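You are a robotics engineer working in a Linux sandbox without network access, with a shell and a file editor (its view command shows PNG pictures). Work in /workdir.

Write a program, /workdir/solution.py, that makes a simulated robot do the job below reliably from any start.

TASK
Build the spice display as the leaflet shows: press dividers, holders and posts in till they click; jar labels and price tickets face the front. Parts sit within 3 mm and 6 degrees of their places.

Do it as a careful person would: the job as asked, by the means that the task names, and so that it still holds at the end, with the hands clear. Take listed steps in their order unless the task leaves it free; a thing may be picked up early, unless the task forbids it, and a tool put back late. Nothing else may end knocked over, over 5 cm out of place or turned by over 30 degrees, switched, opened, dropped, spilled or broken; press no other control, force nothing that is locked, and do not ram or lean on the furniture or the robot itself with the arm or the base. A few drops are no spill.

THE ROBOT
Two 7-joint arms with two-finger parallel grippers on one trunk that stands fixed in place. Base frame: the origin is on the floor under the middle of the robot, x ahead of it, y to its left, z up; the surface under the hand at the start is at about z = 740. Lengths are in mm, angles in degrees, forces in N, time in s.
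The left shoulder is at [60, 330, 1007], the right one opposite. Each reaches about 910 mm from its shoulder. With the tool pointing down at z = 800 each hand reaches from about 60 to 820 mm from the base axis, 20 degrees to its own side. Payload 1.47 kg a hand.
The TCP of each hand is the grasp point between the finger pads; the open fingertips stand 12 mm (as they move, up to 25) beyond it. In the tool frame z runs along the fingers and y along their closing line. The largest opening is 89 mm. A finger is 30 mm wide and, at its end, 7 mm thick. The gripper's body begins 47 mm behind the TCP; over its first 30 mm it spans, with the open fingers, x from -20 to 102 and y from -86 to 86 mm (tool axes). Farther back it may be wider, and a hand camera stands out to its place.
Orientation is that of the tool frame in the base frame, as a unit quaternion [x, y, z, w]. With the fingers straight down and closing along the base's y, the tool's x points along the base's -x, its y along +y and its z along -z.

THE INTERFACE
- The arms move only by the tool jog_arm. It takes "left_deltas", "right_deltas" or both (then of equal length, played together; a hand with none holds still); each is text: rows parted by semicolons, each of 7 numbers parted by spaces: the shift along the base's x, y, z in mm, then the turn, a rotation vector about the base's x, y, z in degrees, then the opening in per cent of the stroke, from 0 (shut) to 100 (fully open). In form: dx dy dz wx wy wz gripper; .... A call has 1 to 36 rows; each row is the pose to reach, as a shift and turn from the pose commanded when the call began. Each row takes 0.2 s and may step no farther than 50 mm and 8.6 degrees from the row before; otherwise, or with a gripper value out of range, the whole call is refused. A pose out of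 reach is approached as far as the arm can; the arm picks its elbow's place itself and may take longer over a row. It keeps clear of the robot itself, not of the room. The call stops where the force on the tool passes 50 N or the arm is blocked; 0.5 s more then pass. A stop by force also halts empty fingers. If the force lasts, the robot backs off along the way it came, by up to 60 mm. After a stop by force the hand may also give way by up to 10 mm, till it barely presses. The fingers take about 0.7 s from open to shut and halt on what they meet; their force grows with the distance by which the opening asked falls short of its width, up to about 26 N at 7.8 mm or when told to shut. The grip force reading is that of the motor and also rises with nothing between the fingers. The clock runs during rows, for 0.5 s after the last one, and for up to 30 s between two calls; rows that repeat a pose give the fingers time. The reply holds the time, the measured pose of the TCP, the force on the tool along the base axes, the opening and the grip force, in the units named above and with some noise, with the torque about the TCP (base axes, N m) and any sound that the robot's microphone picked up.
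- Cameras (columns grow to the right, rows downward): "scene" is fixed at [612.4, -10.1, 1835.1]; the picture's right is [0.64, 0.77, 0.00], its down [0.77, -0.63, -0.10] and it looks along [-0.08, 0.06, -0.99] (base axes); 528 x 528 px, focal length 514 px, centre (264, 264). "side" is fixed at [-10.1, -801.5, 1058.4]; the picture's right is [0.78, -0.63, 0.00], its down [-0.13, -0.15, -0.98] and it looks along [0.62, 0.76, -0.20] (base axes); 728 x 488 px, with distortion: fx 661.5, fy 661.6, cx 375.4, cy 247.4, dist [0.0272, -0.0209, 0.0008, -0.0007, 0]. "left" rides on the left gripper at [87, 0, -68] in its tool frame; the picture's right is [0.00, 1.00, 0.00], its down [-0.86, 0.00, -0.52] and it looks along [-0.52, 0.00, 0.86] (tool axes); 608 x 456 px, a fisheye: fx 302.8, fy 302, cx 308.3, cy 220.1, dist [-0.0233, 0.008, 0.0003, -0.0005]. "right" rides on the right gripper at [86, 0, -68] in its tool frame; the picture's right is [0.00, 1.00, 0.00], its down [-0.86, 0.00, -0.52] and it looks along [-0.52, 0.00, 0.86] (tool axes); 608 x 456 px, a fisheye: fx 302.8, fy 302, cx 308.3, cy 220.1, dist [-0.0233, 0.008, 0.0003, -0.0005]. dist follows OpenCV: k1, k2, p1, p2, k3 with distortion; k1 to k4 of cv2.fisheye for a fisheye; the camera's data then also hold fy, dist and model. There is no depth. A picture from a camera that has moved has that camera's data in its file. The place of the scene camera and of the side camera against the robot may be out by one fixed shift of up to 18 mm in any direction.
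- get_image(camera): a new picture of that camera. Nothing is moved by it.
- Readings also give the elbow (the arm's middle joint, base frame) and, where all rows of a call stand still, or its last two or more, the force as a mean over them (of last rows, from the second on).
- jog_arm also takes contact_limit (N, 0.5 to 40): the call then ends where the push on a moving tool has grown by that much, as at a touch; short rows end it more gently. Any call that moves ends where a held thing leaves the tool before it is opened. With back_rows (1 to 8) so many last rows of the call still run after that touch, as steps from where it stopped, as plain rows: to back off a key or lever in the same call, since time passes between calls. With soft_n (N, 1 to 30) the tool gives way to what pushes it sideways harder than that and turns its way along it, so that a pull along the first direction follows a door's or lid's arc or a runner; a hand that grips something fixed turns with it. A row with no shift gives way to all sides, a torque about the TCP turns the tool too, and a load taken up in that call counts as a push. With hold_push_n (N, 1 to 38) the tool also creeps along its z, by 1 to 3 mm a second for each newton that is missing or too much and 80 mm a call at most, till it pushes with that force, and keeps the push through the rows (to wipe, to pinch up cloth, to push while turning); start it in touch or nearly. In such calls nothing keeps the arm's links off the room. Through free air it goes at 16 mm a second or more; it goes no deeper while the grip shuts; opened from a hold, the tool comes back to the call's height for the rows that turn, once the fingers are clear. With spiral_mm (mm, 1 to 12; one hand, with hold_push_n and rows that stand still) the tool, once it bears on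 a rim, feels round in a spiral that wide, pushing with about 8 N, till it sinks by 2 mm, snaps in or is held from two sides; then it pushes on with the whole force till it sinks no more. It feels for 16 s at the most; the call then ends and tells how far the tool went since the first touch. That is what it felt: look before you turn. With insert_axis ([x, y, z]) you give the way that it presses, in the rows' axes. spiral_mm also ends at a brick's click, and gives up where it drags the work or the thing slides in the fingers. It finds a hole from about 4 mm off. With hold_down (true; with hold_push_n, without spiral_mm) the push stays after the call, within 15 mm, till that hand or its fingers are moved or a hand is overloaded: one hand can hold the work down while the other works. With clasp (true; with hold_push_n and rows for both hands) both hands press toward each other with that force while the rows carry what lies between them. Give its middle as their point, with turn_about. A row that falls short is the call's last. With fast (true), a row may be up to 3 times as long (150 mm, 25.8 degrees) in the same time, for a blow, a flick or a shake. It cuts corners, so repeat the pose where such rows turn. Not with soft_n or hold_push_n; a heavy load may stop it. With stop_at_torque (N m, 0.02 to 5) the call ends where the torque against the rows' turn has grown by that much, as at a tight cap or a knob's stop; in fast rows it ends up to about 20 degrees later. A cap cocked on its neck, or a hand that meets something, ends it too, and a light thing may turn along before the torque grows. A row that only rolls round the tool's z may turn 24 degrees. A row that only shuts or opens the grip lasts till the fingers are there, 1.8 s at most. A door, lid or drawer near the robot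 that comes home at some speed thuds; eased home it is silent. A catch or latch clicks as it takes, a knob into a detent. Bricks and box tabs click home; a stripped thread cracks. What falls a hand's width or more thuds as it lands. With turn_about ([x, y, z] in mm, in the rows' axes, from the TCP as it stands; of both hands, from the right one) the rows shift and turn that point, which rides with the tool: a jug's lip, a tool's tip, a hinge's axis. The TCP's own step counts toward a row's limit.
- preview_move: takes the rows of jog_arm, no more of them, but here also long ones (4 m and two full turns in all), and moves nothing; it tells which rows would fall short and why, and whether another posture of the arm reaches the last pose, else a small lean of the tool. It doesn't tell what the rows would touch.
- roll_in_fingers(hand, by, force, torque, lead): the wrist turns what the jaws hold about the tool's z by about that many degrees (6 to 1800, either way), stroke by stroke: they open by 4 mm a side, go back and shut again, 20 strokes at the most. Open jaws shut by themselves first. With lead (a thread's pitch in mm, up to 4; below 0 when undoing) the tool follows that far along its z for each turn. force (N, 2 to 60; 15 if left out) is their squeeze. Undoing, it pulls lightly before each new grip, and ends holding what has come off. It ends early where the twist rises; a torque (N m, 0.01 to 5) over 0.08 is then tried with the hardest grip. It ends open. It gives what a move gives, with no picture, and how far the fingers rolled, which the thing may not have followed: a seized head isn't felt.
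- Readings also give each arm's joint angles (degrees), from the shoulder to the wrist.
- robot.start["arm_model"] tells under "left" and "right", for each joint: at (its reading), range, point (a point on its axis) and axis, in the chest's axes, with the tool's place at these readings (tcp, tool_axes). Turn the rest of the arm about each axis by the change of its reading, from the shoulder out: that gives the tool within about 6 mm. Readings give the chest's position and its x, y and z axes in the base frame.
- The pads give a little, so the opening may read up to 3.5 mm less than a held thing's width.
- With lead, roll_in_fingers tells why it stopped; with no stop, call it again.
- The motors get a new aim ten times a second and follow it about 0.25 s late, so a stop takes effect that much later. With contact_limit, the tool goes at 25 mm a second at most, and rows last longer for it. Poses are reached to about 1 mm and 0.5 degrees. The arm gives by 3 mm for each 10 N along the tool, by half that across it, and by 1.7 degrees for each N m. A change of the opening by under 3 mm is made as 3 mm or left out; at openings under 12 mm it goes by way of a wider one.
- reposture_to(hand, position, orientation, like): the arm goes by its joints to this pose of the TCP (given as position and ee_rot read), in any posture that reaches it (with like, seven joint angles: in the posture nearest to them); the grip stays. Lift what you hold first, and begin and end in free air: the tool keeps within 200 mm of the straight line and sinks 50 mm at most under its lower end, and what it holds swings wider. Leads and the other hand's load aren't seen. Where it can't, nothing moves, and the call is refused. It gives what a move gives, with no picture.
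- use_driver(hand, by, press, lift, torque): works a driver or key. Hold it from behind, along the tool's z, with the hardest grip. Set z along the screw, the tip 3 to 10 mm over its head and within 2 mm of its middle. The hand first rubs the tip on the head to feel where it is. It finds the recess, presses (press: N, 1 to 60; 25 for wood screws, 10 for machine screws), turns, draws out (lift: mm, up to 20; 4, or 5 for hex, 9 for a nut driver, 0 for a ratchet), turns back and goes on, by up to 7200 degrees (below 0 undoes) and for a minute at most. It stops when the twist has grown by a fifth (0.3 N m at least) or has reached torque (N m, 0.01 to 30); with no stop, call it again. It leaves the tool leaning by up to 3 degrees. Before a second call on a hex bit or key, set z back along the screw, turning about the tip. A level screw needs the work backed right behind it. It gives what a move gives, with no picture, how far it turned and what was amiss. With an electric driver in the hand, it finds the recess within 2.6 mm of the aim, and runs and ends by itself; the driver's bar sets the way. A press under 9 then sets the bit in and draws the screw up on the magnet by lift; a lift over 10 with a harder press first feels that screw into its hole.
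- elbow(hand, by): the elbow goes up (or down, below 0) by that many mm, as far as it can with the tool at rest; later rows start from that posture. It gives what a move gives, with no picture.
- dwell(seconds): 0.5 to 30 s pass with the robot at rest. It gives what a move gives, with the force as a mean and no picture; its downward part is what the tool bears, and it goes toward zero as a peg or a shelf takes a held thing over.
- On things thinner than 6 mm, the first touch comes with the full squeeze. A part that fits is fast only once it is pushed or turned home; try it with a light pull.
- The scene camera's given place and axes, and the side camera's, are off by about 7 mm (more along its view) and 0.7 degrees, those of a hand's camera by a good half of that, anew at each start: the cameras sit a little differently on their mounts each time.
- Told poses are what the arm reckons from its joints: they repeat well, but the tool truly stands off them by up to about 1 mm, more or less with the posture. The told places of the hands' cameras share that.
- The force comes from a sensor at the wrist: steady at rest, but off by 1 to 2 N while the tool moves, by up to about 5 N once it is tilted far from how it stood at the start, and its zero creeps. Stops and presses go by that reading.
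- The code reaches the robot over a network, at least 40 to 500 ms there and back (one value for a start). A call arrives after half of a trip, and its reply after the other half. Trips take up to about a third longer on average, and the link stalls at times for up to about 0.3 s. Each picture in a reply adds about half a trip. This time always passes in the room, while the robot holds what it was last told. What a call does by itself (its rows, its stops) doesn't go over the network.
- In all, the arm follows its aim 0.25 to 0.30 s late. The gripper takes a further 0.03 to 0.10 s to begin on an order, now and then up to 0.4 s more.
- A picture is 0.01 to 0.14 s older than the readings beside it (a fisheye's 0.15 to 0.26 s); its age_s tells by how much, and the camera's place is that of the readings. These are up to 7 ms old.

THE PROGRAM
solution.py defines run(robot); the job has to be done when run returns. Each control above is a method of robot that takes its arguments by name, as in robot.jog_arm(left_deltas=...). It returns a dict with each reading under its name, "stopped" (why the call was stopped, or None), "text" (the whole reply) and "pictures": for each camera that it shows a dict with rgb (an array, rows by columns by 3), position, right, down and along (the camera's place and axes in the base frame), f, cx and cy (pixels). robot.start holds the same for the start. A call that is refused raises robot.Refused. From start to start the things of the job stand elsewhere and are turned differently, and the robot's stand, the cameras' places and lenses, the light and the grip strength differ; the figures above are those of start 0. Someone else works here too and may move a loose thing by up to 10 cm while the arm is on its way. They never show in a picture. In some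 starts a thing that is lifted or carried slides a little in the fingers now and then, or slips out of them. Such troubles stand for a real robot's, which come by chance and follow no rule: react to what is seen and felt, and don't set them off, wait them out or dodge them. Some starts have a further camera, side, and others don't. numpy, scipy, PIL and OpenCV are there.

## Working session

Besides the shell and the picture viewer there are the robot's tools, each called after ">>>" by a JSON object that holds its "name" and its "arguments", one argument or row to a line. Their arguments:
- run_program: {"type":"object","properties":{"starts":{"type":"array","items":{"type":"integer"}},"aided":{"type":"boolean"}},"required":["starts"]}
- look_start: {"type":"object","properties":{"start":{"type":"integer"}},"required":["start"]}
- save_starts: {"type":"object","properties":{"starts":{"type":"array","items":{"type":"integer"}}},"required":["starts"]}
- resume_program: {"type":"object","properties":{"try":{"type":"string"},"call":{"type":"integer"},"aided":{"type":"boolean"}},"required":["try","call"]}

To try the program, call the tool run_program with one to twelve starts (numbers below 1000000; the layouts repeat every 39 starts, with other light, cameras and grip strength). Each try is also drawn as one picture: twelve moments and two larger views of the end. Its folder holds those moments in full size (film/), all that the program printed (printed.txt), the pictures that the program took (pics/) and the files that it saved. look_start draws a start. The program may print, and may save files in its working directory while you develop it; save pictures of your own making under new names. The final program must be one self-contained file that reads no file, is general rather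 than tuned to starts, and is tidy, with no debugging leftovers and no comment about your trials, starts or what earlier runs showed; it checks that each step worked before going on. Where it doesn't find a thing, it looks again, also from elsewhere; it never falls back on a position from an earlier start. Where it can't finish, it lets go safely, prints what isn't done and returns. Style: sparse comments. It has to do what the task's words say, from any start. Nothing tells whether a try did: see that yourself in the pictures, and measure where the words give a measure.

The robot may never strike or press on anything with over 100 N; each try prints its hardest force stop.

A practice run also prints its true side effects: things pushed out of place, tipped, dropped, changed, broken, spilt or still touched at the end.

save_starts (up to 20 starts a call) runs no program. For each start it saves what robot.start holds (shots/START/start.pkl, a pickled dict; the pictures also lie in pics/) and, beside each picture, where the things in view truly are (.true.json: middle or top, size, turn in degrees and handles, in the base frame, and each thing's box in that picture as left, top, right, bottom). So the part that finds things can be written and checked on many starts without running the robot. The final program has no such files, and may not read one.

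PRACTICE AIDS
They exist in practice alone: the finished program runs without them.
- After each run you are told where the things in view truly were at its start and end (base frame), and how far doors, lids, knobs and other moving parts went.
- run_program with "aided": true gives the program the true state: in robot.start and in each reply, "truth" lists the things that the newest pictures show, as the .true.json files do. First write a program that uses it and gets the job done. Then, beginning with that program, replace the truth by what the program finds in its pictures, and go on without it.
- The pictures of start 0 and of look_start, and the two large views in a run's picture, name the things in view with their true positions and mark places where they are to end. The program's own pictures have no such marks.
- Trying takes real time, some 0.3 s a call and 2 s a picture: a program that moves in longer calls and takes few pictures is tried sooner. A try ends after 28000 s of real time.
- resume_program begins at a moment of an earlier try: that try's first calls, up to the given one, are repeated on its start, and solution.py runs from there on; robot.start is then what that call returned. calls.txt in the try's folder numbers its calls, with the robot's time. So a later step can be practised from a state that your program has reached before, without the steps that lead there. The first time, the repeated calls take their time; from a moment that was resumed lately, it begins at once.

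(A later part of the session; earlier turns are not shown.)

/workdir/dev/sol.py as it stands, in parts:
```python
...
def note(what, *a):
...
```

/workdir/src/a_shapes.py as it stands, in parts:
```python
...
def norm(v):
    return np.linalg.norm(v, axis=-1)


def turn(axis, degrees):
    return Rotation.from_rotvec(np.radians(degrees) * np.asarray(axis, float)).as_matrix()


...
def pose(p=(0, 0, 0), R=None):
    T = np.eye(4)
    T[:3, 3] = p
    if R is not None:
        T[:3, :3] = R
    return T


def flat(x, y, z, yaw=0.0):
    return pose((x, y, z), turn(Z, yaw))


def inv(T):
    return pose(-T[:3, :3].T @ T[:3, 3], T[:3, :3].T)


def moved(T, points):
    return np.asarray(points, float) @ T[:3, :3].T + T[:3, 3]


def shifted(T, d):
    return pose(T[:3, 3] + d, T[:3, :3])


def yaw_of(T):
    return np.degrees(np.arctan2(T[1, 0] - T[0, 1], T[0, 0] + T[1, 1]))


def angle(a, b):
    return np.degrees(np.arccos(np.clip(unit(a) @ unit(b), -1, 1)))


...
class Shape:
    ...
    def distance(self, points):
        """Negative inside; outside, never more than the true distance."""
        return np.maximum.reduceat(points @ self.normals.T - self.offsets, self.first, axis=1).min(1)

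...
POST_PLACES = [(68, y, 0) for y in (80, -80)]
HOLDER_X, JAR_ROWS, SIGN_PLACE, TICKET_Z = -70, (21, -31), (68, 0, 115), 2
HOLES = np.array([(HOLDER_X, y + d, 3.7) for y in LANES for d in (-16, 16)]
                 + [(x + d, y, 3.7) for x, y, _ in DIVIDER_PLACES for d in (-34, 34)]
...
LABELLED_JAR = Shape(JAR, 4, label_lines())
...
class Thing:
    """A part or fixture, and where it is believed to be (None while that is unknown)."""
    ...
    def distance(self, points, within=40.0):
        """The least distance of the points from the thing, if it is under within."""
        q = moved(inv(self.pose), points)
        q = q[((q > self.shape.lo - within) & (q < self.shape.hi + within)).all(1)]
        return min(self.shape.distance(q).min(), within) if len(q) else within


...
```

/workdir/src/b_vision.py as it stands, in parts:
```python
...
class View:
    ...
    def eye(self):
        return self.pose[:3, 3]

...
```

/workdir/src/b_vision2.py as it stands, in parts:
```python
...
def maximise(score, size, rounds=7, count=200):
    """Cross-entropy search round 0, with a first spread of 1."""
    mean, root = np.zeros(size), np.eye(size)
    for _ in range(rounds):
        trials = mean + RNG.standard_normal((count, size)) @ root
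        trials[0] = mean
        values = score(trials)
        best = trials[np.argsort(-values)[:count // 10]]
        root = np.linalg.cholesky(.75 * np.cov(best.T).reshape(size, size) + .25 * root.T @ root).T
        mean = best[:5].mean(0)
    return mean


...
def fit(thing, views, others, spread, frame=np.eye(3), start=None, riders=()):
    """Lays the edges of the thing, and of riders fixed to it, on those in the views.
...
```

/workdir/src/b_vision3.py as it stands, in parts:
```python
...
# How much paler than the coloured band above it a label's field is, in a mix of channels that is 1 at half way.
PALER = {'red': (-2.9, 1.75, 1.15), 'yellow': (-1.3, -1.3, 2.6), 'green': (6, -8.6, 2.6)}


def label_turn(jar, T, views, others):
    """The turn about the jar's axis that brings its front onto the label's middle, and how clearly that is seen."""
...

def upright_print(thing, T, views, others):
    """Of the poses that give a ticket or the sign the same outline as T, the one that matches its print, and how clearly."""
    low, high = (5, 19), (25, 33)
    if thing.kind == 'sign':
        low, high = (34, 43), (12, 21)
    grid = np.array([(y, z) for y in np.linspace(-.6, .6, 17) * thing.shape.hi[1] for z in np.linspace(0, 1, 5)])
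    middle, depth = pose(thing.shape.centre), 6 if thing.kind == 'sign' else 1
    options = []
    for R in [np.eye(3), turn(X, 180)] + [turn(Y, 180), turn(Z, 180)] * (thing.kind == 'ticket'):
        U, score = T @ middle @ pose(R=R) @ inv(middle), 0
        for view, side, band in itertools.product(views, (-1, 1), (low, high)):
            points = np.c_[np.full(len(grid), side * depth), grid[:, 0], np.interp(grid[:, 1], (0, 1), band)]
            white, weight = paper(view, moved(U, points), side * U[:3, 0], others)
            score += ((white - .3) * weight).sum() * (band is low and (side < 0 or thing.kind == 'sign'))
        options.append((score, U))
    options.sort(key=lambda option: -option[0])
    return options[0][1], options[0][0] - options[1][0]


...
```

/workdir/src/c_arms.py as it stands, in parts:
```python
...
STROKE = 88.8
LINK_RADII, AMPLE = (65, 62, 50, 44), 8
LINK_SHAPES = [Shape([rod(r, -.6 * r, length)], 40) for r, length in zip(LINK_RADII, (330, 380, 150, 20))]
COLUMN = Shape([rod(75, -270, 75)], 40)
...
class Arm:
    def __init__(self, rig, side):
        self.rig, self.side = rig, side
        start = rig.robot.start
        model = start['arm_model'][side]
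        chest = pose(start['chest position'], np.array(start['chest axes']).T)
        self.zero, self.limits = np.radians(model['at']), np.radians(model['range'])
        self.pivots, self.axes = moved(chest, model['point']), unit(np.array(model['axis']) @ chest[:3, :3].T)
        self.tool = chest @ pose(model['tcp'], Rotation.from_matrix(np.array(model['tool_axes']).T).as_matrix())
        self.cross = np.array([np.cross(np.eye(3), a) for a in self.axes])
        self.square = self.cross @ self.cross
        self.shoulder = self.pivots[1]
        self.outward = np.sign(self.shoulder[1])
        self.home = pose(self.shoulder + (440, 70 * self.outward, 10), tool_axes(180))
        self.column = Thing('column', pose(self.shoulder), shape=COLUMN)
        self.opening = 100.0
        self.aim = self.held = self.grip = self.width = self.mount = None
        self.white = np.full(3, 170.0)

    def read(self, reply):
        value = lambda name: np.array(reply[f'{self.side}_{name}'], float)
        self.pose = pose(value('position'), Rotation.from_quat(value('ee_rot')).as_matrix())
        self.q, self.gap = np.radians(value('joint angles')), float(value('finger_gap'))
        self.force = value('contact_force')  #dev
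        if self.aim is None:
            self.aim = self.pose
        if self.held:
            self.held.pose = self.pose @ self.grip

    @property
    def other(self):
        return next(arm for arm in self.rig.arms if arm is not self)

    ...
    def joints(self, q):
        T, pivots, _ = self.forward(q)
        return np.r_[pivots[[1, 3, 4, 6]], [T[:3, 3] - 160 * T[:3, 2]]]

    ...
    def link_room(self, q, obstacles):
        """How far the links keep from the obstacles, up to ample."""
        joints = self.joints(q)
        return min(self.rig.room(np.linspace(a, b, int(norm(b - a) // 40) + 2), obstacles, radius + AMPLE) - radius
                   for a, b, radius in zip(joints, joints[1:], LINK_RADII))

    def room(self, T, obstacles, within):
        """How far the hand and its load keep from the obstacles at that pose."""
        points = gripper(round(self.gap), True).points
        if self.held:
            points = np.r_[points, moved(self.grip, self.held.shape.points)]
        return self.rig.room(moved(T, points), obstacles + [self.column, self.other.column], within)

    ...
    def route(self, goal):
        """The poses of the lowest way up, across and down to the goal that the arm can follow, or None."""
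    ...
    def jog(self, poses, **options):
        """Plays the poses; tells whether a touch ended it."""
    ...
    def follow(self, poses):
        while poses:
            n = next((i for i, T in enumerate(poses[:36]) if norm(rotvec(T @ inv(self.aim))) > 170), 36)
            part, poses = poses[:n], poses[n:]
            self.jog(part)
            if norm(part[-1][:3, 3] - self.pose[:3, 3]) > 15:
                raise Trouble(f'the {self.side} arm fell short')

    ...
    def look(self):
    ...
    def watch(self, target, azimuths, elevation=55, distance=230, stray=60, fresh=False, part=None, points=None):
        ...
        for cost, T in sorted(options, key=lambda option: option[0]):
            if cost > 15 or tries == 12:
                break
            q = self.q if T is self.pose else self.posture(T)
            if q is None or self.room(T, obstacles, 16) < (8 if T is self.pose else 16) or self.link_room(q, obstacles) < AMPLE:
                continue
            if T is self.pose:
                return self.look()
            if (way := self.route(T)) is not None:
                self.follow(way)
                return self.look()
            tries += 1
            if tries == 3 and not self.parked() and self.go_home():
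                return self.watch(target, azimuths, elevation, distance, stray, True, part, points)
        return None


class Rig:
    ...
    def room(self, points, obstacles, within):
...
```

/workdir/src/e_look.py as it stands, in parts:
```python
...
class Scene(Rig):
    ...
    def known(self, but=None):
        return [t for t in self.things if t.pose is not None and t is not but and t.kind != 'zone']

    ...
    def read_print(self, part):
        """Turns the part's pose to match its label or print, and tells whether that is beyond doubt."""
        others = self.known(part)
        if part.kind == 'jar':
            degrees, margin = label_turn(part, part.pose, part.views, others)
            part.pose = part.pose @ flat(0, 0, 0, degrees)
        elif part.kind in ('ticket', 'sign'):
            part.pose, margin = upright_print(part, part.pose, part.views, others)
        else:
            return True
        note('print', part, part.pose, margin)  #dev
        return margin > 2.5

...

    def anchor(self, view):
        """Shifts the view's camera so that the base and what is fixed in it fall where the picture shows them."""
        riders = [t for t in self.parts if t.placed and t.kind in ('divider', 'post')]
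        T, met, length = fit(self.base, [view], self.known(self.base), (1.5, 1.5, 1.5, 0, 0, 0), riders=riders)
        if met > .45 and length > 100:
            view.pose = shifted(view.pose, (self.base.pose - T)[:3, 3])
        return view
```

```bash
cd /workdir; cat dev/hooks.py; sed -n 1,75p src/b_vision.py; cat dev/t_job.py; cat dev/h8.py; ls runs 2>/dev/null | head; ls
```

```text
# ---------------------------------------------------------------- development hooks
import os, pickle, time, copy
DEV = dict(n=0, calls=0, truth=None, t=0, on=os.path.basename(os.getcwd()) != 'workdir', rig=None, wall=time.time())
np.set_printoptions(suppress=True, linewidth=200)


def log(*a):
    if DEV['on']:
        with open('log.txt', 'a') as f:
            print(*a, file=f)
    elif DEV.get('echo'):
        print(*a)


def ps(T):
    if T is None: return 'None'
    return '(%.1f %.1f %.1f y%.1f t%.1f)' % (*T[:3, 3], yaw_of(T), angle(T[:3, 2], Z))


def pt(T):
    return '(%.1f %.1f %.1f y%.0f t%.0f)' % (*T[:3, 3], np.degrees(np.arctan2(-T[0, 1], T[1, 1])), angle(T[:3, 2], -Z))


def freeze(things):
    return [(t.kind, t.colour, None if t.pose is None else t.pose.copy(), t.placed) for t in things]


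class Skip(Exception):
    pass


STEP_LIMIT, RUN_LIMIT = 200, 1600


def note(what, *a):
    if what == 'STEP':
        DEV['until'] = DEV['t'] + STEP_LIMIT
        if DEV['t'] > RUN_LIMIT and DEV['on']: raise Trouble('dev time limit')
    if what == 'call':
        rig, control, arguments, reply = a
        DEV['calls'] += 1; DEV['t'] = reply['t']; DEV['rig'] = rig
        side = arguments.get('hand') or ('left' if 'left_deltas' in arguments else 'right' if 'right_deltas' in arguments else None)
        extra = [l for l in reply['text'].split('\n') if l and not l.startswith(('left_', 'right_', 'chest', 't:', 'left joints', 'right joints', 'stopped'))]
        opts = {k: v for k, v in arguments.items() if 'deltas' not in k and k not in ('hand', 'position', 'orientation', 'like')}
        for arm in rig.arms:
            if arm.side == side or side is None and arm.held:
                log('  #%d t%.0f %s %s %s F%s g%.1f q%s' % (DEV['calls'], reply['t'], control[:3], arm.side[0], pt(arm.pose), arm.force.round(1), arm.gap,
                    np.degrees(arm.q).round().astype(int).tolist()), ' '.join(map(str, opts.values())), (reply['stopped'] or '').split('; the comm')[0].replace('the force on the tool changed by as much as was asked', 'touch').replace('stopped in ', ''), ' '.join(extra))
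        if DEV['on'] and DEV['t'] > DEV.get('until', 1e9):
            DEV['until'] = 1e9; raise Skip('dev step limit')
    elif what == 'look':
        arm, view = a
        view.id = DEV['n']; DEV['n'] += 1; DEV['calls'] += 1
        if not DEV['on']: return
        rig = arm.rig if isinstance(arm, Arm) else arm
        name = arm.side if isinstance(arm, Arm) else 'scene'
        d = {k: v for k, v in view.__dict__.items() if k not in ('blockers', 'rgb')}
        d.update(jpg=cv2.imencode('.png', view.rgb)[1], name=name, things=freeze(rig.things), truth=DEV['truth'], table=rig.table,
                 arms=[(x.pose, x.q, x.gap, x.held and rig.things.index(x.held)) for x in rig.arms])
        pickle.dump(d, open('v%03d.pkl' % view.id, 'wb'))
        log('  #%d view %d %s eye %s' % (DEV['calls'], view.id, name, view.eye.round()))
    else:
        log(what, *[ps(x) if isinstance(x, np.ndarray) and x.shape == (4, 4) else np.round(x, 2) if isinstance(x, (np.ndarray, float)) else str(x) for x in a])


def _picture(self, camera):
    reply = self.robot.get_image(camera=camera)
    DEV['truth'] = reply.get('truth')
    return reply['pictures'][camera]


Rig.picture = _picture

_install = Job.install


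def _dev_install(self, step):
    try:
        _install(self, step)
    except (Skip, Trouble) as trouble:
        if 'dev time' in str(trouble) or not DEV['on']: raise
        DEV['until'] = 1e9
        print('Not done:', step.name, trouble); log('SKIP', step.name, trouble)
        self.recover(trouble)


Job.install = _dev_install


# ---------------------------------------------------------------- pictures

class View:
    """A picture, its camera's place, and the robot's parts that may hide things in it."""

    def __init__(self, picture):
        u, _, vt = np.linalg.svd(np.array([picture[k] for k in ('right', 'down', 'along')], float).T)
        self.pose = pose(picture['position'], u @ vt)
        self.rgb = np.asarray(picture['rgb'], np.uint8)
        self.f = np.array([picture['f'], picture.get('fy', picture['f'])], float)
        self.c = np.array([picture['cx'], picture['cy']], float)
        self.fisheye = np.r_[picture['dist'][3::-1], 1] if picture.get('model') == 'fisheye' else None
        self.white, self.blockers = np.full(3, 170.0), []

    @property
    def eye(self):
        return self.pose[:3, 3]

    def project(self, points):
        q = (points - self.eye) @ self.pose[:3, :3]
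        if self.fisheye is None:
            return q[..., :2] / np.maximum(q[..., 2:], 1) * self.f + self.c
        r = norm(q[..., :2]) + 1e-9
        t = np.minimum(np.arctan2(r, q[..., 2]), 1.8)
        return q[..., :2] * (t * np.polyval(self.fisheye, t * t) / r)[..., None] * self.f + self.c

    def rays(self, uv):
        xy = (uv - self.c) / self.f
        r = t = norm(xy) + 1e-9
        if self.fisheye is not None:
            for _ in range(5):
                t = r / np.polyval(self.fisheye, t * t)
            xy = xy * (np.tan(t) / r)[..., None]
        return unit(np.concatenate([xy, np.ones_like(xy[..., :1])], -1)) @ self.pose[:3, :3].T

    def on_level(self, uv, z):
        d = self.rays(uv)
        return self.eye + d * ((z - self.eye[2]) / np.minimum(d[..., 2], -1e-3))[..., None]

    def inside(self, uv, border=3):
        ok = ((uv > border) & (uv < np.array(self.rgb.shape[1::-1]) - 1 - border)).all(-1)
        return ok if self.fisheye is None else ok & (norm((uv - self.c) / self.f) < 1.04)


def sample(image, uv):
    flat_uv = np.asarray(uv, np.float32).reshape(-1, 2)
    padded = np.resize(flat_uv, (len(flat_uv) // 512 + 1, 512, 2))
    values = cv2.remap(image, padded, None, cv2.INTER_LINEAR, borderMode=cv2.BORDER_REPLICATE)
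    return values.reshape(-1, *image.shape[2:])[:len(flat_uv)].reshape(uv.shape[:-1] + image.shape[2:])


def unhidden(eye, points, things, grow=0.0):
    free = np.ones(len(points), bool)
    d = points - eye
    for thing in things:
        to_centre = thing.centre - eye
        nearest = d * np.clip(d @ to_centre / (d * d).sum(1), 0, 1)[:, None]
        test = free & (norm(nearest - to_centre) < thing.shape.radius + grow)
        if test.any():
            T = inv(thing.pose)
            free[test] = ~thing.shape.hides(moved(T, eye), moved(T, points[test]), grow, 2.5 + 2 * grow)
    return free


# ---------------------------------------------------------------- the base's holes

HOLE_POINTS = HOLES * (1, 1, 0)


def dark_spots(view):
    """Middles of small round spots that are much darker than a bright surround."""
    grey = view.rgb.astype(np.float32).mean(2)
    disc = cv2.getStructuringElement(cv2.MORPH_ELLIPSE, (9, 9) if view.fisheye is None else (25, 25))
# offline: the whole job on the kinematic robot with perfect sight
import sys; sys.path.insert(0,'/workdir/dev')
from t_plan import *
import sol, traceback
class V: id=0
def dry(s,verbose=False):
    job=world(s); fk=job.robot; rng=np.random.default_rng(s); out=[]; M=job.mats['parts mat']
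    if s in (0,4,5,6,10,12,20,24,25,28,29,32,36):
        p=[p for p in job.parts if p.kind=='holder'][2]
        while True:
            T=M.pose@flat(rng.uniform(20,125),-rng.uniform(138,155),-6,90+rng.uniform(-45,45)+180*rng.integers(2))@pose(R=turn(Y,90)); p.pose=T@pose(-p.shape.centre)
            if min(apart(p,t) for t in job.known(p))>1: break
    obs=[]
    def look(self): return V()
    Arm.look=look
    def confirm(part,view): part.last=part.centre; return True
    job.confirm=confirm; job.study=lambda p:None; job.review=lambda *a:None; job.anchor=lambda v:v; job.measure=lambda *a:True
    def hunt(p): raise RuntimeError('hunt')
    job.hunt=hunt
    def inspect(part,stance,strict):
        part.pose=stance.where; job.observe(stance.arm,part,stance.where,.7*part.shape.hi[2]); part.placed=True
    job.inspect=inspect
    def observe(arm,part,goal,h):
        v=Job.observe(job,arm,part,goal,h); e=moved(arm.other.pose,CAMERA)-moved(goal,(0,0,30))
        obs.append('!' if len(v)<2 else '%.0f/%.0f/%.0f'%(min(a:=angle(e*(1,1,0),arm.pose[:3,1]*(1,1,0)),180-a),90-angle(e,Z),norm(e)/10)); return v
    job.observe=observe
    def grasp(arm,part,tcp,g):
        fk.width[arm.side]=g.width-.3; Job.grasp(job,arm,part,tcp,g)
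    job.grasp=grasp
    def let_go(arm,gap,way): fk.width[arm.side]=0; Job.let_go(job,arm,gap,way)
    job.let_go=let_go
    def feel(self,way,force,speed):
        if force>20 and way[2]<0: job.clicks+=1; way=way+22*Z
        if force==3: 
            self.jog([shifted(self.aim,-20*Z)]); return True
        return F(self,way,force,speed)
    Arm.feel=feel
    def drag(part,goals):
        c=part.centre; T=part.pose; Job.drag(job,part,goals); part.pose=shifted(T,part.last-c); obs.append('DRAG')
    job.drag=drag
    def aside(part,spot): obs.append('ASIDE-'+part.kind); Job.put_aside(job,part,spot)
    job.put_aside=aside
    def rec(t,keep=None): obs.append('TROUBLE(%s)'%t); Job.recover(job,t,keep)
    job.recover=rec
    c0=time.process_time()
    for a in job.arms: a.park()
    for st in job.steps():
        t=fk.t; obs.clear()
        try: job.install(st)
        except Trouble as e: obs.append('FAILED')
        o=[x for i,x in enumerate(obs) if x not in obs[:i]]
        if verbose or any(x[0] in '!DATF' or int(x.split('/')[0])>46 and st.kind not in ROUND or int(x.split('/')[1])>55 for x in o): out.append('%s %.0fs %s;'%(st.name,fk.t-t,' '.join(o)))
    print(s,job.base.pose[:2,3].astype(int),'T%.0f cpu%.0f'%(fk.t,time.process_time()-c0),*out,flush=True)
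F=Arm.feel
if __name__=='__main__':
    DEV['on']=False; DEV['echo']='e' in sys.argv
    for s in sys.argv[1:]:
        if s.isdigit():
            try: dry(int(s),'v' in sys.argv)
            except Exception: print(s,traceback.format_exc()[-900:])
from h1 import *
import collections,sys,sol; R=collections.defaultdict(list)
for n,(run,ids,V,th,base,part,tool,tt,TB) in enumerate(cases(RUNS,sys.argv[1].split(','))):
    if tt is None: continue
    TB[2,3]=757.7
    others=[t for t in th if t is not part]; riders=[t for t in th if t.placed and t.kind in('divider','post')]; nb=[t for t in th if t is not base]
    P0=[v.pose.copy() for v in V]; B0=base.pose; R0=[t.pose for t in riders]; prior=clean(part,tool)
    for trust in (15,40,120):
        sol.TRUST=trust
        for v,P in zip(V,P0): v.pose=P.copy()
        base.pose=B0
        for t,T in zip(riders,R0): t.pose=T
        base.pose,met,l=fit(base,V,nb,(1,1,0,0,0,.5),riders=riders)
        for t in riders: t.pose=base.pose@inv(B0)@t.pose
        for v in V:
            T,met,l=fit(base,[v],nb,(.6,.6,.6,0,0,0),riders=riders); sag=(base.pose-T)[:3,3]*(met>.45 and l>100); v.pose=shifted(v.pose,sag)
        st=shifted(prior,sag); los=unit(part.centre-V[-1].eye)
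        if trust==40: R[part.kind+' prior'].append(np.r_[err(st,base.pose,tt,TB),0])
        T,met,l=max((fit(part,V,others,np.array([2,.4,2.5,.3,3,.3]),tool[:3,:3],start=shifted(st,d*los)) for d in(0,3,-3)),key=lambda r:r[1]); e=np.r_[err(T,base.pose,tt,TB),met]
        if part.kind=='jar': e[3]=0
        R[part.kind+' %3d'%trust].append(e)
for k in sorted(R): summary(k,R[k])
003_start0
004_start0
005_start0
006_start0
007_start0
008_start0
008_start12
008_start17
008_start22
008_start5
dev
pics
runs
shots
solution.py
src
start0
view
```

```bash
cd /workdir; ls runs; cat runs/01[12]*/log.txt | grep '^  #' | grep -v ' view ' | sed -E 's/^.*q\[[^]]*\]//' | sed -E 's/-?[0-9.]+/N/g' | sort | uniq -c | sort -rn | cut -c1-330 | head -30; grep -h -B3 'TROUBLE.*slipped' runs/01[012]*/log.txt | cut -c1-200 | grep -v '^fit\|^sight'
```

```text
003_start0
004_start0
005_start0
006_start0
007_start0
008_start0
008_start12
008_start17
008_start22
008_start5
008_start6
009_start0
009_start10
009_start2
009_start20
009_start21
009_start26
009_start31
009_start33
009_start36
009_start37
009_start4
009_start9
010_start13
011_start0
011_start13
011_start17
011_start2
011_start22
011_start9
012_start0
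012_start13
012_start17
012_start2
   1169    
    216  N  
     24  N row N (right hand): touch heard: snap
     14  N row N (right hand): touch 
     14  N row N (left hand): touch 
      8  N N [N, N, N] row N (right hand): it sank and bears again, or is held from two sides the right tool went since the first touch: [N, N, N] heard: snap
      4  N N [N, N, N] row N (left hand): it sank and bears again, or is held from two sides the left tool went since the first touch: [N, N, N]
      3  N row N (left hand): touch heard: snap
      2  N N [N, N, N] row N (right hand): it sank and bears again, or is held from two sides the right tool went since the first touch: [N, N, N]
      2  N  heard: snap
      2  N  heard: pop
      2   row N (left hand): the held thing left the tool 
      2    right hand out of reach, approached as far as the arm can: row N (row N: the arm would meet the other arm; short by N mm and N degrees)
      1  N N [N, N, N] row N (left hand): it sank and bears again, or is held from two sides the left tool went since the first touch: [N, N, N] heard: snap
      1  N N [N, N, N]  the right tool went since the first touch: [N, N, N]
  #447 t963 jog l (696.9 440.5 855.2 y158 t1) F[ 0.3  0.4 -2. ] g45.3 q[-10, 40, 1, 78, 0, 61, -31] 25  
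  #448 t968 jog r (499.8 -399.9 1016.7 y-180 t0) F[-0.8  0.5 -0.6] g24.8 q[-3, -6, -6, 116, -1, 70, -9]   
  #449 t969 jog l (697.1 439.6 925.2 y158 t0) F[ 0.1  0.4 -0.9] g0.0 q[-10, 38, 1, 71, 0, 71, -31]  row 6 (left hand): the held thing left the tool 
TROUBLE the green jar slipped out of the fingers
--
  #294 t704 jog r (500.6 -400.4 1016.9 y-180 t0) F[0.8 0.6 0.1] g24.9 q[-33, -7, 23, 116, 3, 70, -12]   
  #295 t706 rep r (500.6 -400.2 1016.9 y-180 t0) F[0.7 0.5 0.3] g24.9 q[-11, -6, 2, 116, 0, 70, -9]   
  #296 t708 jog l (453.1 229.1 863.9 y93 t0) F[-0.3 -0.1  0.2] g0.0 q[10, -3, 4, 139, 0, 44, -73]  row 5 (left hand): the held thing left the tool 
TROUBLE the red ticket slipped out of the fingers
```

```bash
cd /workdir; grep -H 'TROUBLE\|SKIP' runs/01[012]*/log.txt | cut -c1-160; f=$(grep -l 'red ticket slipped' runs/01[012]*/log.txt); grep -A400 'red ticket slipped' $f | grep -v '^fit\|^sight\|^  #' | head -12 | cut -c1-200; grep -B12 -A3 'heard: pop' runs/01[12]*/log.txt | grep -v 'fit\|sight' | cut -c1-220 | head -24
```

```text
runs/010_start13/log.txt:TROUBLE the divider would not go in
runs/010_start13/log.txt:TROUBLE the divider would not go in
runs/010_start13/log.txt:TROUBLE the divider would not go in
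runs/010_start13/log.txt:TROUBLE the divider would not go in
runs/010_start13/log.txt:TROUBLE the divider would not go in
runs/010_start13/log.txt:TROUBLE no way to grip the divider
runs/010_start13/log.txt:TROUBLE no way to grip the divider
runs/010_start13/log.txt:TROUBLE no way to grip the divider
runs/012_start0/log.txt:TROUBLE the right arm fell short
runs/012_start0/log.txt:TROUBLE the right arm fell short
runs/012_start0/log.txt:TROUBLE the right arm fell short
runs/012_start13/log.txt:TROUBLE the right arm fell short
runs/012_start13/log.txt:TROUBLE the green jar slipped out of the fingers
runs/012_start17/log.txt:TROUBLE the red ticket slipped out of the fingers
TROUBLE the red ticket slipped out of the fingers
print red ticket (453.3 228.7 751.7 y3.9 t0.2) 18.84
found red ticket (453.3 228.7 751.7 y3.9 t0.2) 1.09
print red ticket (453.3 228.7 751.7 y3.9 t0.2) 18.84
plan red ticket (453.3 228.7 751.7 y3.9 t0.2) 0.11 left (453.1 228.6 801.7 y94 t0) 28 left (497.8 68.3 809.8 y90 t0) 18
gone yellow ticket (443.9 388.5 751.8 y3.1 t0.0)
align 0 (499.4 68.0 787.7 y-3.0 t1.1) 3.06 3.14 True [100, 101]
align 1 (498.0 68.5 783.5 y-0.5 t0.3) 0.52 0.55 True [102, 103]
seat red ticket False (498.4 68.2 775.7 y-0.0 t0.3) (497.8 68.3 759.8 y-0.1 t0.0)
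align 0 (497.1 68.7 785.4 y0.4 t0.2) 3.46 0.49 True [104, 105]
align 1 (497.4 68.7 783.1 y-0.2 t0.3) 0.98 0.29 True [106, 107]
seat red ticket True (499.6 67.2 761.1 y-2.7 t0.4) (497.8 68.3 759.8 y-0.1 t0.0)
runs/012_start0/log.txt-plan post (640.7 92.0 753.9 y29.7 t0.9) 0.0 left (639.1 91.2 864.9 y150 t1) 39 left (636.5 90.1 868.7 y150 t0) 29
runs/012_start0/log.txt-  #153 t407 jog l (574.4 198.5 948.0 y-60 t27) F[-2.1  0.7  0.9] g38.9 q[-5, 3, 13, 123, 32, 41, 106]   
runs/012_start0/log.txt-  #154 t413 jog r (500.0 -399.9 1016.9 y-180 t0) F[ 0.   0.3 -0.2] g28.8 q[-2, -6, -6, 115, -1, 71, -8]   
runs/012_start0/log.txt-  #155 t418 jog l (639.1 90.1 940.7 y150 t1) F[-0.5  0.3  0.1] g38.9 q[7, 34, 22, 77, -13, 71, 0]   
runs/012_start0/log.txt-  #156 view 50 left eye [ 711.   47. 1004.]
runs/012_start0/log.txt-  #157 t420 jog l (634.7 91.1 940.3 y150 t0) F[-0.5  0.2  0.1] g38.9 q[7, 33, 22, 79, -12, 70, -1]   
runs/012_start0/log.txt-  #158 t425 jog l (635.1 90.9 864.6 y150 t0) F[-0.5  0.4  0.4] g38.9 q[7, 37, 21, 85, -14, 60, 0] 7  
runs/012_start0/log.txt-  #159 t427 jog l (635.1 90.7 864.9 y150 t0) F[-0.5  0.2  0.6] g12.7 q[7, 36, 21, 85, -14, 60, 0]   
runs/012_start0/log.txt:  #160 t430 jog l (634.5 90.8 901.1 y150 t0) F[-0.9  0.  -0.2] g12.7 q[7, 34, 21, 83, -13, 65, 0] 25  heard: pop
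runs/012_start0/log.txt-  #161 t431 jog l (636.5 90.1 889.2 y150 t0) F[-0.6  0.  -0.2] g12.7 q[7, 35, 21, 83, -13, 64, 0]   
runs/012_start0/log.txt-  #162 t436 jog r (573.8 -16.9 947.1 y60 t27) F[-0.1 -0.6  0.1] g28.8 q[17, 13, 12, 113, 21, 33, 133]   
runs/012_start0/log.txt-  #163 view 51 right eye [ 522. -106.  963.]
--
runs/012_start13/log.txt-plan post (688.8 141.8 753.1 y29.5 t0.9) 0.01 left (687.6 140.6 864.1 y150 t1) 39 left (685.9 139.9 868.7 y150 t0) 29
runs/012_start13/log.txt-  #148 t358 jog l (624.2 248.0 947.9 y-60 t27) F[ 0.2  0.7 -0.4] g39.1 q[-23, 12, 26, 113, 25, 44, 105]   
runs/012_start13/log.txt-  #149 t363 jog r (500.5 -399.9 1017.2 y180 t0) F[-0.2  0.1  0.2] g28.8 q[-2, -6, -7, 115, -1, 71, -8]   
runs/012_start13/log.txt-  #150 t368 jog l (687.1 139.7 939.8 y150 t1) F[ 0.1  0.4 -0.7] g39.1 q[-3, 44, 35, 65, -25, 78, -1]   
runs/012_start13/log.txt-  #151 view 46 left eye [ 763.   91. 1008.]
runs/012_start13/log.txt-  #152 t370 jog l (687.0 141.2 939.9 y150 t0) F[ 0.1  0.6 -0.5] g39.1 q[-4, 44, 36, 65, -24, 78, -2]   
runs/012_start13/log.txt-  #153 t374 jog l (686.3 140.5 863.6 y150 t0) F[ 0.1  0.5 -0.5] g39.1 q[-5, 47, 34, 73, -26, 67, -1] 7  
runs/012_start13/log.txt-  #154 t376 jog l (686.3 140.5 863.7 y150 t0) F[ 0.3  0.7 -0.4] g12.9 q[-5, 47, 34, 73, -26, 67, -1]   
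runs/012_start13/log.txt:  #155 t378 jog l (686.8 140.7 899.6 y150 t0) F[ 0.   0.4 -0.9] g12.9 q[-4, 45, 34, 70, -24, 72, -2] 25  heard: pop
runs/012_start13/log.txt-  #156 t380 jog l (686.1 140.0 889.3 y150 t0) F[-0.2  0.5 -0.9] g12.9 q[-5, 46, 36, 70, -26, 71, 0]   
runs/012_start13/log.txt-  #157 t384 jog r (623.5 31.6 947.9 y60 t27) F[-0.3  0.2 -0.5] g28.8 q[24, 25, 7, 96, 18, 37, 137]   
```

```bash
cd /workdir; python3 - <<'EOF'
import re
def sub(path, old, new):
    s=open(path).read(); assert s.count(old)==1,(path,old[:60],s.count(old)); open(path,'w').write(s.replace(old,new))
A='src/c_arms.py'
sub(A,"        self.force = value('contact_force')  #dev\n","        self.force = value('contact_force')\n")
sub(A,"        self.white = np.full(3, 170.0)\n","        self.white, self.sag = np.full(3, 170.0), np.zeros(3)\n")
sub(A,'''        joints = self.joints(q)
        return min(self.rig.room(np.linspace(a, b, int(norm(b - a) // 40) + 2), obstacles, radius + AMPLE) - radius
                   for a, b, radius in zip(joints, joints[1:], LINK_RADII))
''','''        joints = self.joints(q)
        lines = [np.linspace(a, b, int(norm(b - a) // 40) + 2) for a, b in zip(joints, joints[1:])]
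        links = [t for t in obstacles if t.shape in LINK_SHAPES[:3]]
        return min([self.rig.room(line, obstacles, r + AMPLE) - r for line, r in zip(lines, LINK_RADII)]
                   + [t.distance(line, r + ARMS_APART + AMPLE) - r - ARMS_APART for line, r in zip(lines[:3], LINK_RADII) for t in links])
''')
sub(A,"LINK_RADII, AMPLE = (65, 62, 50, 44), 8\n","LINK_RADII, AMPLE, ARMS_APART = (65, 62, 50, 44), 8, 28\n")
sub(A,'''        self.aim = self.pose
        if not stopped and norm(off) < 1.8 and norm(turned) < 1.2:
            self.aim = pose(poses[-1][:3, 3] + off / 4, turn(turned, .25) @ poses[-1][:3, :3])
''','''        self.aim = self.pose
        if not stopped and norm(off) < 1.8 and norm(turned) < 1.2:
            self.aim = pose(poses[-1][:3, 3] + off / 4, turn(turned, .25) @ poses[-1][:3, :3])
        elif not stopped and 'contact_limit' in options and norm(self.force) > 7:
            self.aim = poses[-1]
            return self.jog([self.pose] * 2) or True
''')
sub(A,'''            if (way := self.route(T)) is not None:
                self.follow(way)
                return self.look()
            tries += 1
''','''            if (way := self.route(T)) is not None:
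                with contextlib.suppress(Trouble):
                    self.follow(way)
                    return self.look()
            tries += 1
''')
sub('src/b_vision.py',"self.white, self.blockers = np.full(3, 170.0), []","self.white, self.sag, self.blockers = np.full(3, 170.0), np.zeros(3), []")
sub('src/a_shapes.py',"(68, 0, 115), 2\n","(68, 0, 115), 3.8\n")
sub('src/b_vision2.py',".25 * root.T @ root).T",".25 * root.T @ root + 1e-9 * np.eye(size)).T")

E='src/e_look.py'
s=open(E).read()
s=s[:s.index('    def anchor(self, view):')]+'''    def anchor(self, views):
        """Follows the base, which lies loose, then shifts each camera till the base falls where its picture shows it."""
        base, others = self.base, self.known(self.base)
        riders = [t for t in self.parts if t.placed and t.kind in ('divider', 'post')]
        for spread in ((1, 1, 0, 0, 0, .5), (4, 4, 0, 0, 0, 2.5), (12, 12, 0, 0, 0, 6)):
            T, met, length = fit(base, views, others, spread, riders=riders)
            if met > .5 and length > 100:
                for part in self.parts:
                    if part.placed:
                        part.pose = T @ inv(base.pose) @ part.pose
                base.pose = T
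                break
        note('base', base.pose, met, length)  #dev
        for view in views:
            T, met, length = fit(base, [view], others, (.6, .6, .6, 0, 0, 0), riders=riders)
            if met > .45 and length > 100:
                view.sag = (base.pose - T)[:3, 3]
                view.pose = shifted(view.pose, view.sag)
        return views
'''
open(E,'w').write(s)
sub(E,'''            degrees, margin = label_turn(part, part.pose, part.views, others)
            part.pose = part.pose @ flat(0, 0, 0, degrees)
''','''            part.pose, margin = facing_label(part, part.pose, part.views, others)
''')
sub('src/b_vision3.py','''def upright_print(''','''def facing_label(jar, T, views, others):
    """The pose T turned to match the jar's label, at last by the label's borders in views from the side, and how clearly."""
    degrees, margin = label_turn(jar, T, views, others)
    T = T @ flat(0, 0, 0, degrees)
    sideways = [view for view in views if angle(view.eye - moved(T, jar.shape.centre), T[:3, 2]) > 36]
    if margin > CLEAR and sideways:
        U = fit(Thing('jar', T, jar.colour, LABELLED_JAR), sideways, others, (1, 1, .5, .3, .3, 4), T[:3, :3])[0]
        T = T @ flat(0, 0, 0, yaw_of(inv(T) @ U))
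    return T, margin


def upright_print(''')
sub('src/b_vision3.py',"'green': (6, -8.6, 2.6)}\n","'green': (6, -8.6, 2.6)}\nCLEAR = 2.5\n")
sub(E,"return margin > 2.5","return margin > CLEAR")
EOF
cat dev/h3.py; grep -n "eye\|view.*left\|view.*right" runs/012_start2/log.txt | tail -12; grep -n "STEP front green" -A75 runs/012_start2/log.txt | grep -v "^[0-9]*.fit\|^[0-9]*.sight" | cut -c1-190 | head -50
```

```text
from h1 import *
import collections; R=collections.defaultdict(list)
for run,ids,V,th,base,part,tool,tt,TB in cases(RUNS,['jar']):
    if tt is None: continue
    others=[t for t in th if t is not part]; riders=[t for t in th if t.placed and t.kind in('divider','post')]
    nb=[t for t in th if t is not base]; line=''
    B,met,l=fit(base,V,nb,(1.5,1.5,.3,0,0,.7),riders=riders)
    sp=np.array([3,1,4,1.5,4,2])
    T,met,l=max((fit(part,V,others,sp*s,tool[:3,:3]) for s in(1,.33)),key=lambda r:r[1])
    d,m=label_turn(part,T,V,others); T=T@flat(0,0,0,d); R['coarse'].append(err(T,B,tt,TB))
    lab=Thing('jar',T,part.colour,LABELLED_JAR)
    for nm,W,sp in(('both',V,(1,1,1,1,1,4)),('obs',V[:1],(1,1,1,1,1,4)),('obs2',V[:1],(1,1,.5,.3,.3,4))):
        T2,met2,l=fit(lab,W,others,sp,T[:3,:3]); R[nm].append(err(T2,B,tt,TB))
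    e=moved(inv(T),V[0].eye)
    print(run[9:],ids,part.colour[0],'az %.0f'%wrap(np.degrees(np.arctan2(e[1],e[0]))-180),[R[k][-1][3].round(1).item() for k in R])
for k in R: summary(k,R[k])
1289:  #463 view 139 right eye [ 498. -233.  970.]
1290:  #464 view 140 left eye [725. -39. 977.]
1298:  #466 view 141 right eye [ 498. -233.  970.]
1299:  #467 view 142 left eye [727. -34. 969.]
1311:  #472 view 143 right eye [ 499. -233.  970.]
1312:  #473 view 144 left eye [729. -36. 961.]
1322:  #475 view 145 right eye [ 389. -377.  914.]
1332:  #479 view 146 right eye [ 540. -334.  980.]
1344:  #487 view 147 left eye [ 505.  -40. 1082.]
1345:  #488 view 148 right eye [ 738.  -34. 1068.]
1356:  #493 view 149 left eye [ 505.  -40. 1083.]
1357:  #494 view 150 right eye [ 738.  -33. 1095.]
1164:STEP front green jar 896.0 407 102.05 1286.94
1165-print green jar (734.9 344.3 752.6 y-11.5 t0.2) 4.52
1166-plan green jar (734.9 344.3 752.6 y-11.5 t0.2) 0.93 left (731.9 345.6 841.5 y153 t15) 72 left (633.6 -96.9 847.0 y165 t15) 62
1167-  #408 t899 jog l (637.4 17.4 886.6 y170 t2) F[ 0.1 -0.1 -0.3] g72.5 q[27, 43, 2, 68, 0, 71, 18]   
1168-  #409 t902 jog l (731.8 346.2 887.7 y154 t15) F[ 0.1  0.1 -0.3] g72.5 q[-6, 34, 4, 87, 7, 46, -34]   
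1169-  #410 view 124 left eye [792. 317. 979.]
1174-  #411 t903 jog l (731.8 345.7 887.7 y154 t14) F[ 0.1 -0.2 -0.2] g72.5 q[-6, 35, 3, 86, 7, 47, -34]   
1175-  #412 t906 jog l (732.0 346.0 842.0 y154 t14) F[ 0.  -0.1 -0.4] g72.5 q[-6, 38, 4, 88, 7, 41, -34] 7  
1176-  #413 t908 jog l (731.8 345.6 842.4 y154 t14) F[-0.5 -0.6 -0.4] g45.3 q[-6, 38, 4, 88, 7, 41, -34]   
1177-  #414 t909 jog l (731.6 345.5 855.6 y154 t14) F[ 0.3  0.  -1.7] g45.3 q[-6, 37, 4, 88, 7, 43, -34] 25  
1178-  #415 t914 jog r (499.7 -400.1 1017.2 y180 t0) F[ 0.3 -0.8  0. ] g25.3 q[-1, -6, -8, 115, -1, 71, -8]   
1179-  #416 t921 jog l (633.7 -96.4 898.4 y165 t15) F[-0.1  0.  -1.7] g45.3 q[36, 43, 4, 71, -11, 53, 28]   
1180-  #417 t926 jog r (565.2 -199.8 948.0 y55 t27) F[ 0.4 -0.8  0.1] g24.8 q[4, 0, 5, 127, 32, 38, 111]   
1181-  #418 view 125 right eye [ 499. -291.  970.]
1182-  #419 view 126 left eye [ 698. -114.  990.]
1187-label -1.54 7.22
1188-align 0 (638.5 -97.9 806.2 y-1.3 t3.0) 3.34 3.22 True [125, 126]
1189-  #420 t928 jog l (636.0 -98.0 896.1 y166 t12) F[ 0.2  0.4 -1.4] g45.3 q[36, 46, 4, 64, -10, 59, 28]   
1190-  #421 view 127 right eye [ 499. -291.  970.]
1191-  #422 view 128 left eye [ 705. -115.  984.]
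1196-label 1.14 6.93
1197-align 1 (636.1 -97.9 803.6 y0.9 t0.2) 1.0 0.99 True [127, 128]
1198-  #423 t930 jog l (635.9 -98.3 893.5 y165 t12) F[ 0.2 -0.3 -1.3] g45.3 q[35, 46, 4, 64, -10, 58, 27]   
1199-  #424 t934 jog l (637.0 -97.6 850.5 y165 t12) F[ 0.  -0.1 -1.2] g45.3 q[35, 49, 4, 68, -10, 53, 28] 5  
1200-seat green jar True (637.1 -97.5 758.0 y-0.1 t0.2) (636.9 -97.8 758.2 y-0.1 t0.0)
1201-  #425 t936 jog l (637.0 -97.6 850.5 y165 t12) F[-0.2 -0.3 -0.5] g62.3 q[35, 49, 4, 68, -10, 53, 28]   
1202-  #426 t938 jog l (636.9 -97.8 889.4 y165 t12) F[ 0.1  0.  -0.4] g62.3 q[35, 47, 4, 65, -10, 58, 27]   
1203-  #427 view 129 right eye [ 499. -291.  970.]
1204-  #428 view 130 left eye [ 706. -116.  977.]
1209-print green jar (636.8 -97.9 757.7 y-2.4 t0.6) 0.68
1210-inspect green jar (636.8 -97.9 757.7 y-2.4 t0.6) 0.46 2.36 0.9 [129, 130]
1211-STEP front yellow jar 937.9 428 105.54 1356.57
1212-print yellow jar (738.7 183.8 752.6 y28.6 t0.2) 0.72
1213-  #429 t945 jog l (736.7 189.6 907.4 y108 t2) F[ 0.2 -0.2  0. ] g62.3 q[4, 51, 14, 52, -9, 76, -58]   
1214-  #430 view 131 left eye [763. 109. 982.]
1219-print yellow jar (738.8 184.0 752.2 y30.8 t0.2) 1.19
1220-  #431 t951 jog l (715.2 210.7 901.1 y-84 t19) F[ 0.1  0.1 -0.6] g62.3 q[16, 32, -10, 90, 23, 46, 87]   
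1221-  #432 t953 jog l (710.1 215.1 899.5 y-48 t23) F[ 0.4 -0.1 -0.2] g62.3 q[18, 30, -14, 94, 33, 43, 117]   
1222-  #433 view 132 left eye [637. 296. 930.]
1227-print yellow jar (738.7 183.8 752.4 y9.7 t0.2) 6.34
1228-aside yellow jar (568.3 347.7 752.2 y-0.1 t0.0)
1229-print yellow jar (738.7 183.8 752.4 y9.8 t0.2) 6.87
1230-plan yellow jar (738.7 183.8 752.4 y9.8 t0.2) 0.8 left (735.5 183.8 841.3 y175 t15) 72 left (564.9 348.6 841.0 y165 t15) 62
1231-  #434 t963 jog l (710.2 215.7 899.4 y-48 t23) F[ 0.1 -0.4 -0.3] g72.5 q[18, 30, -14, 94, 33, 44, 117]   
1232-  #435 t968 jog l (735.4 183.7 887.5 y175 t15) F[ 0.4  0.1 -0.2] g72.5 q[13, 37, -1, 83, -2, 45, 9]   
1233-  #436 view 133 left eye [802. 178. 979.]
1238-  #437 t972 jog l (735.3 183.7 841.4 y175 t15) F[-0.4 -0.4  0.3] g72.5 q[13, 40, -1, 85, -3, 40, 9] 7  
1239-  #438 t973 jog l (735.4 183.9 841.8 y175 t15) F[-0.2  0.1  2. ] g45.3 q[13, 40, -1, 85, -2, 40, 9]   
```

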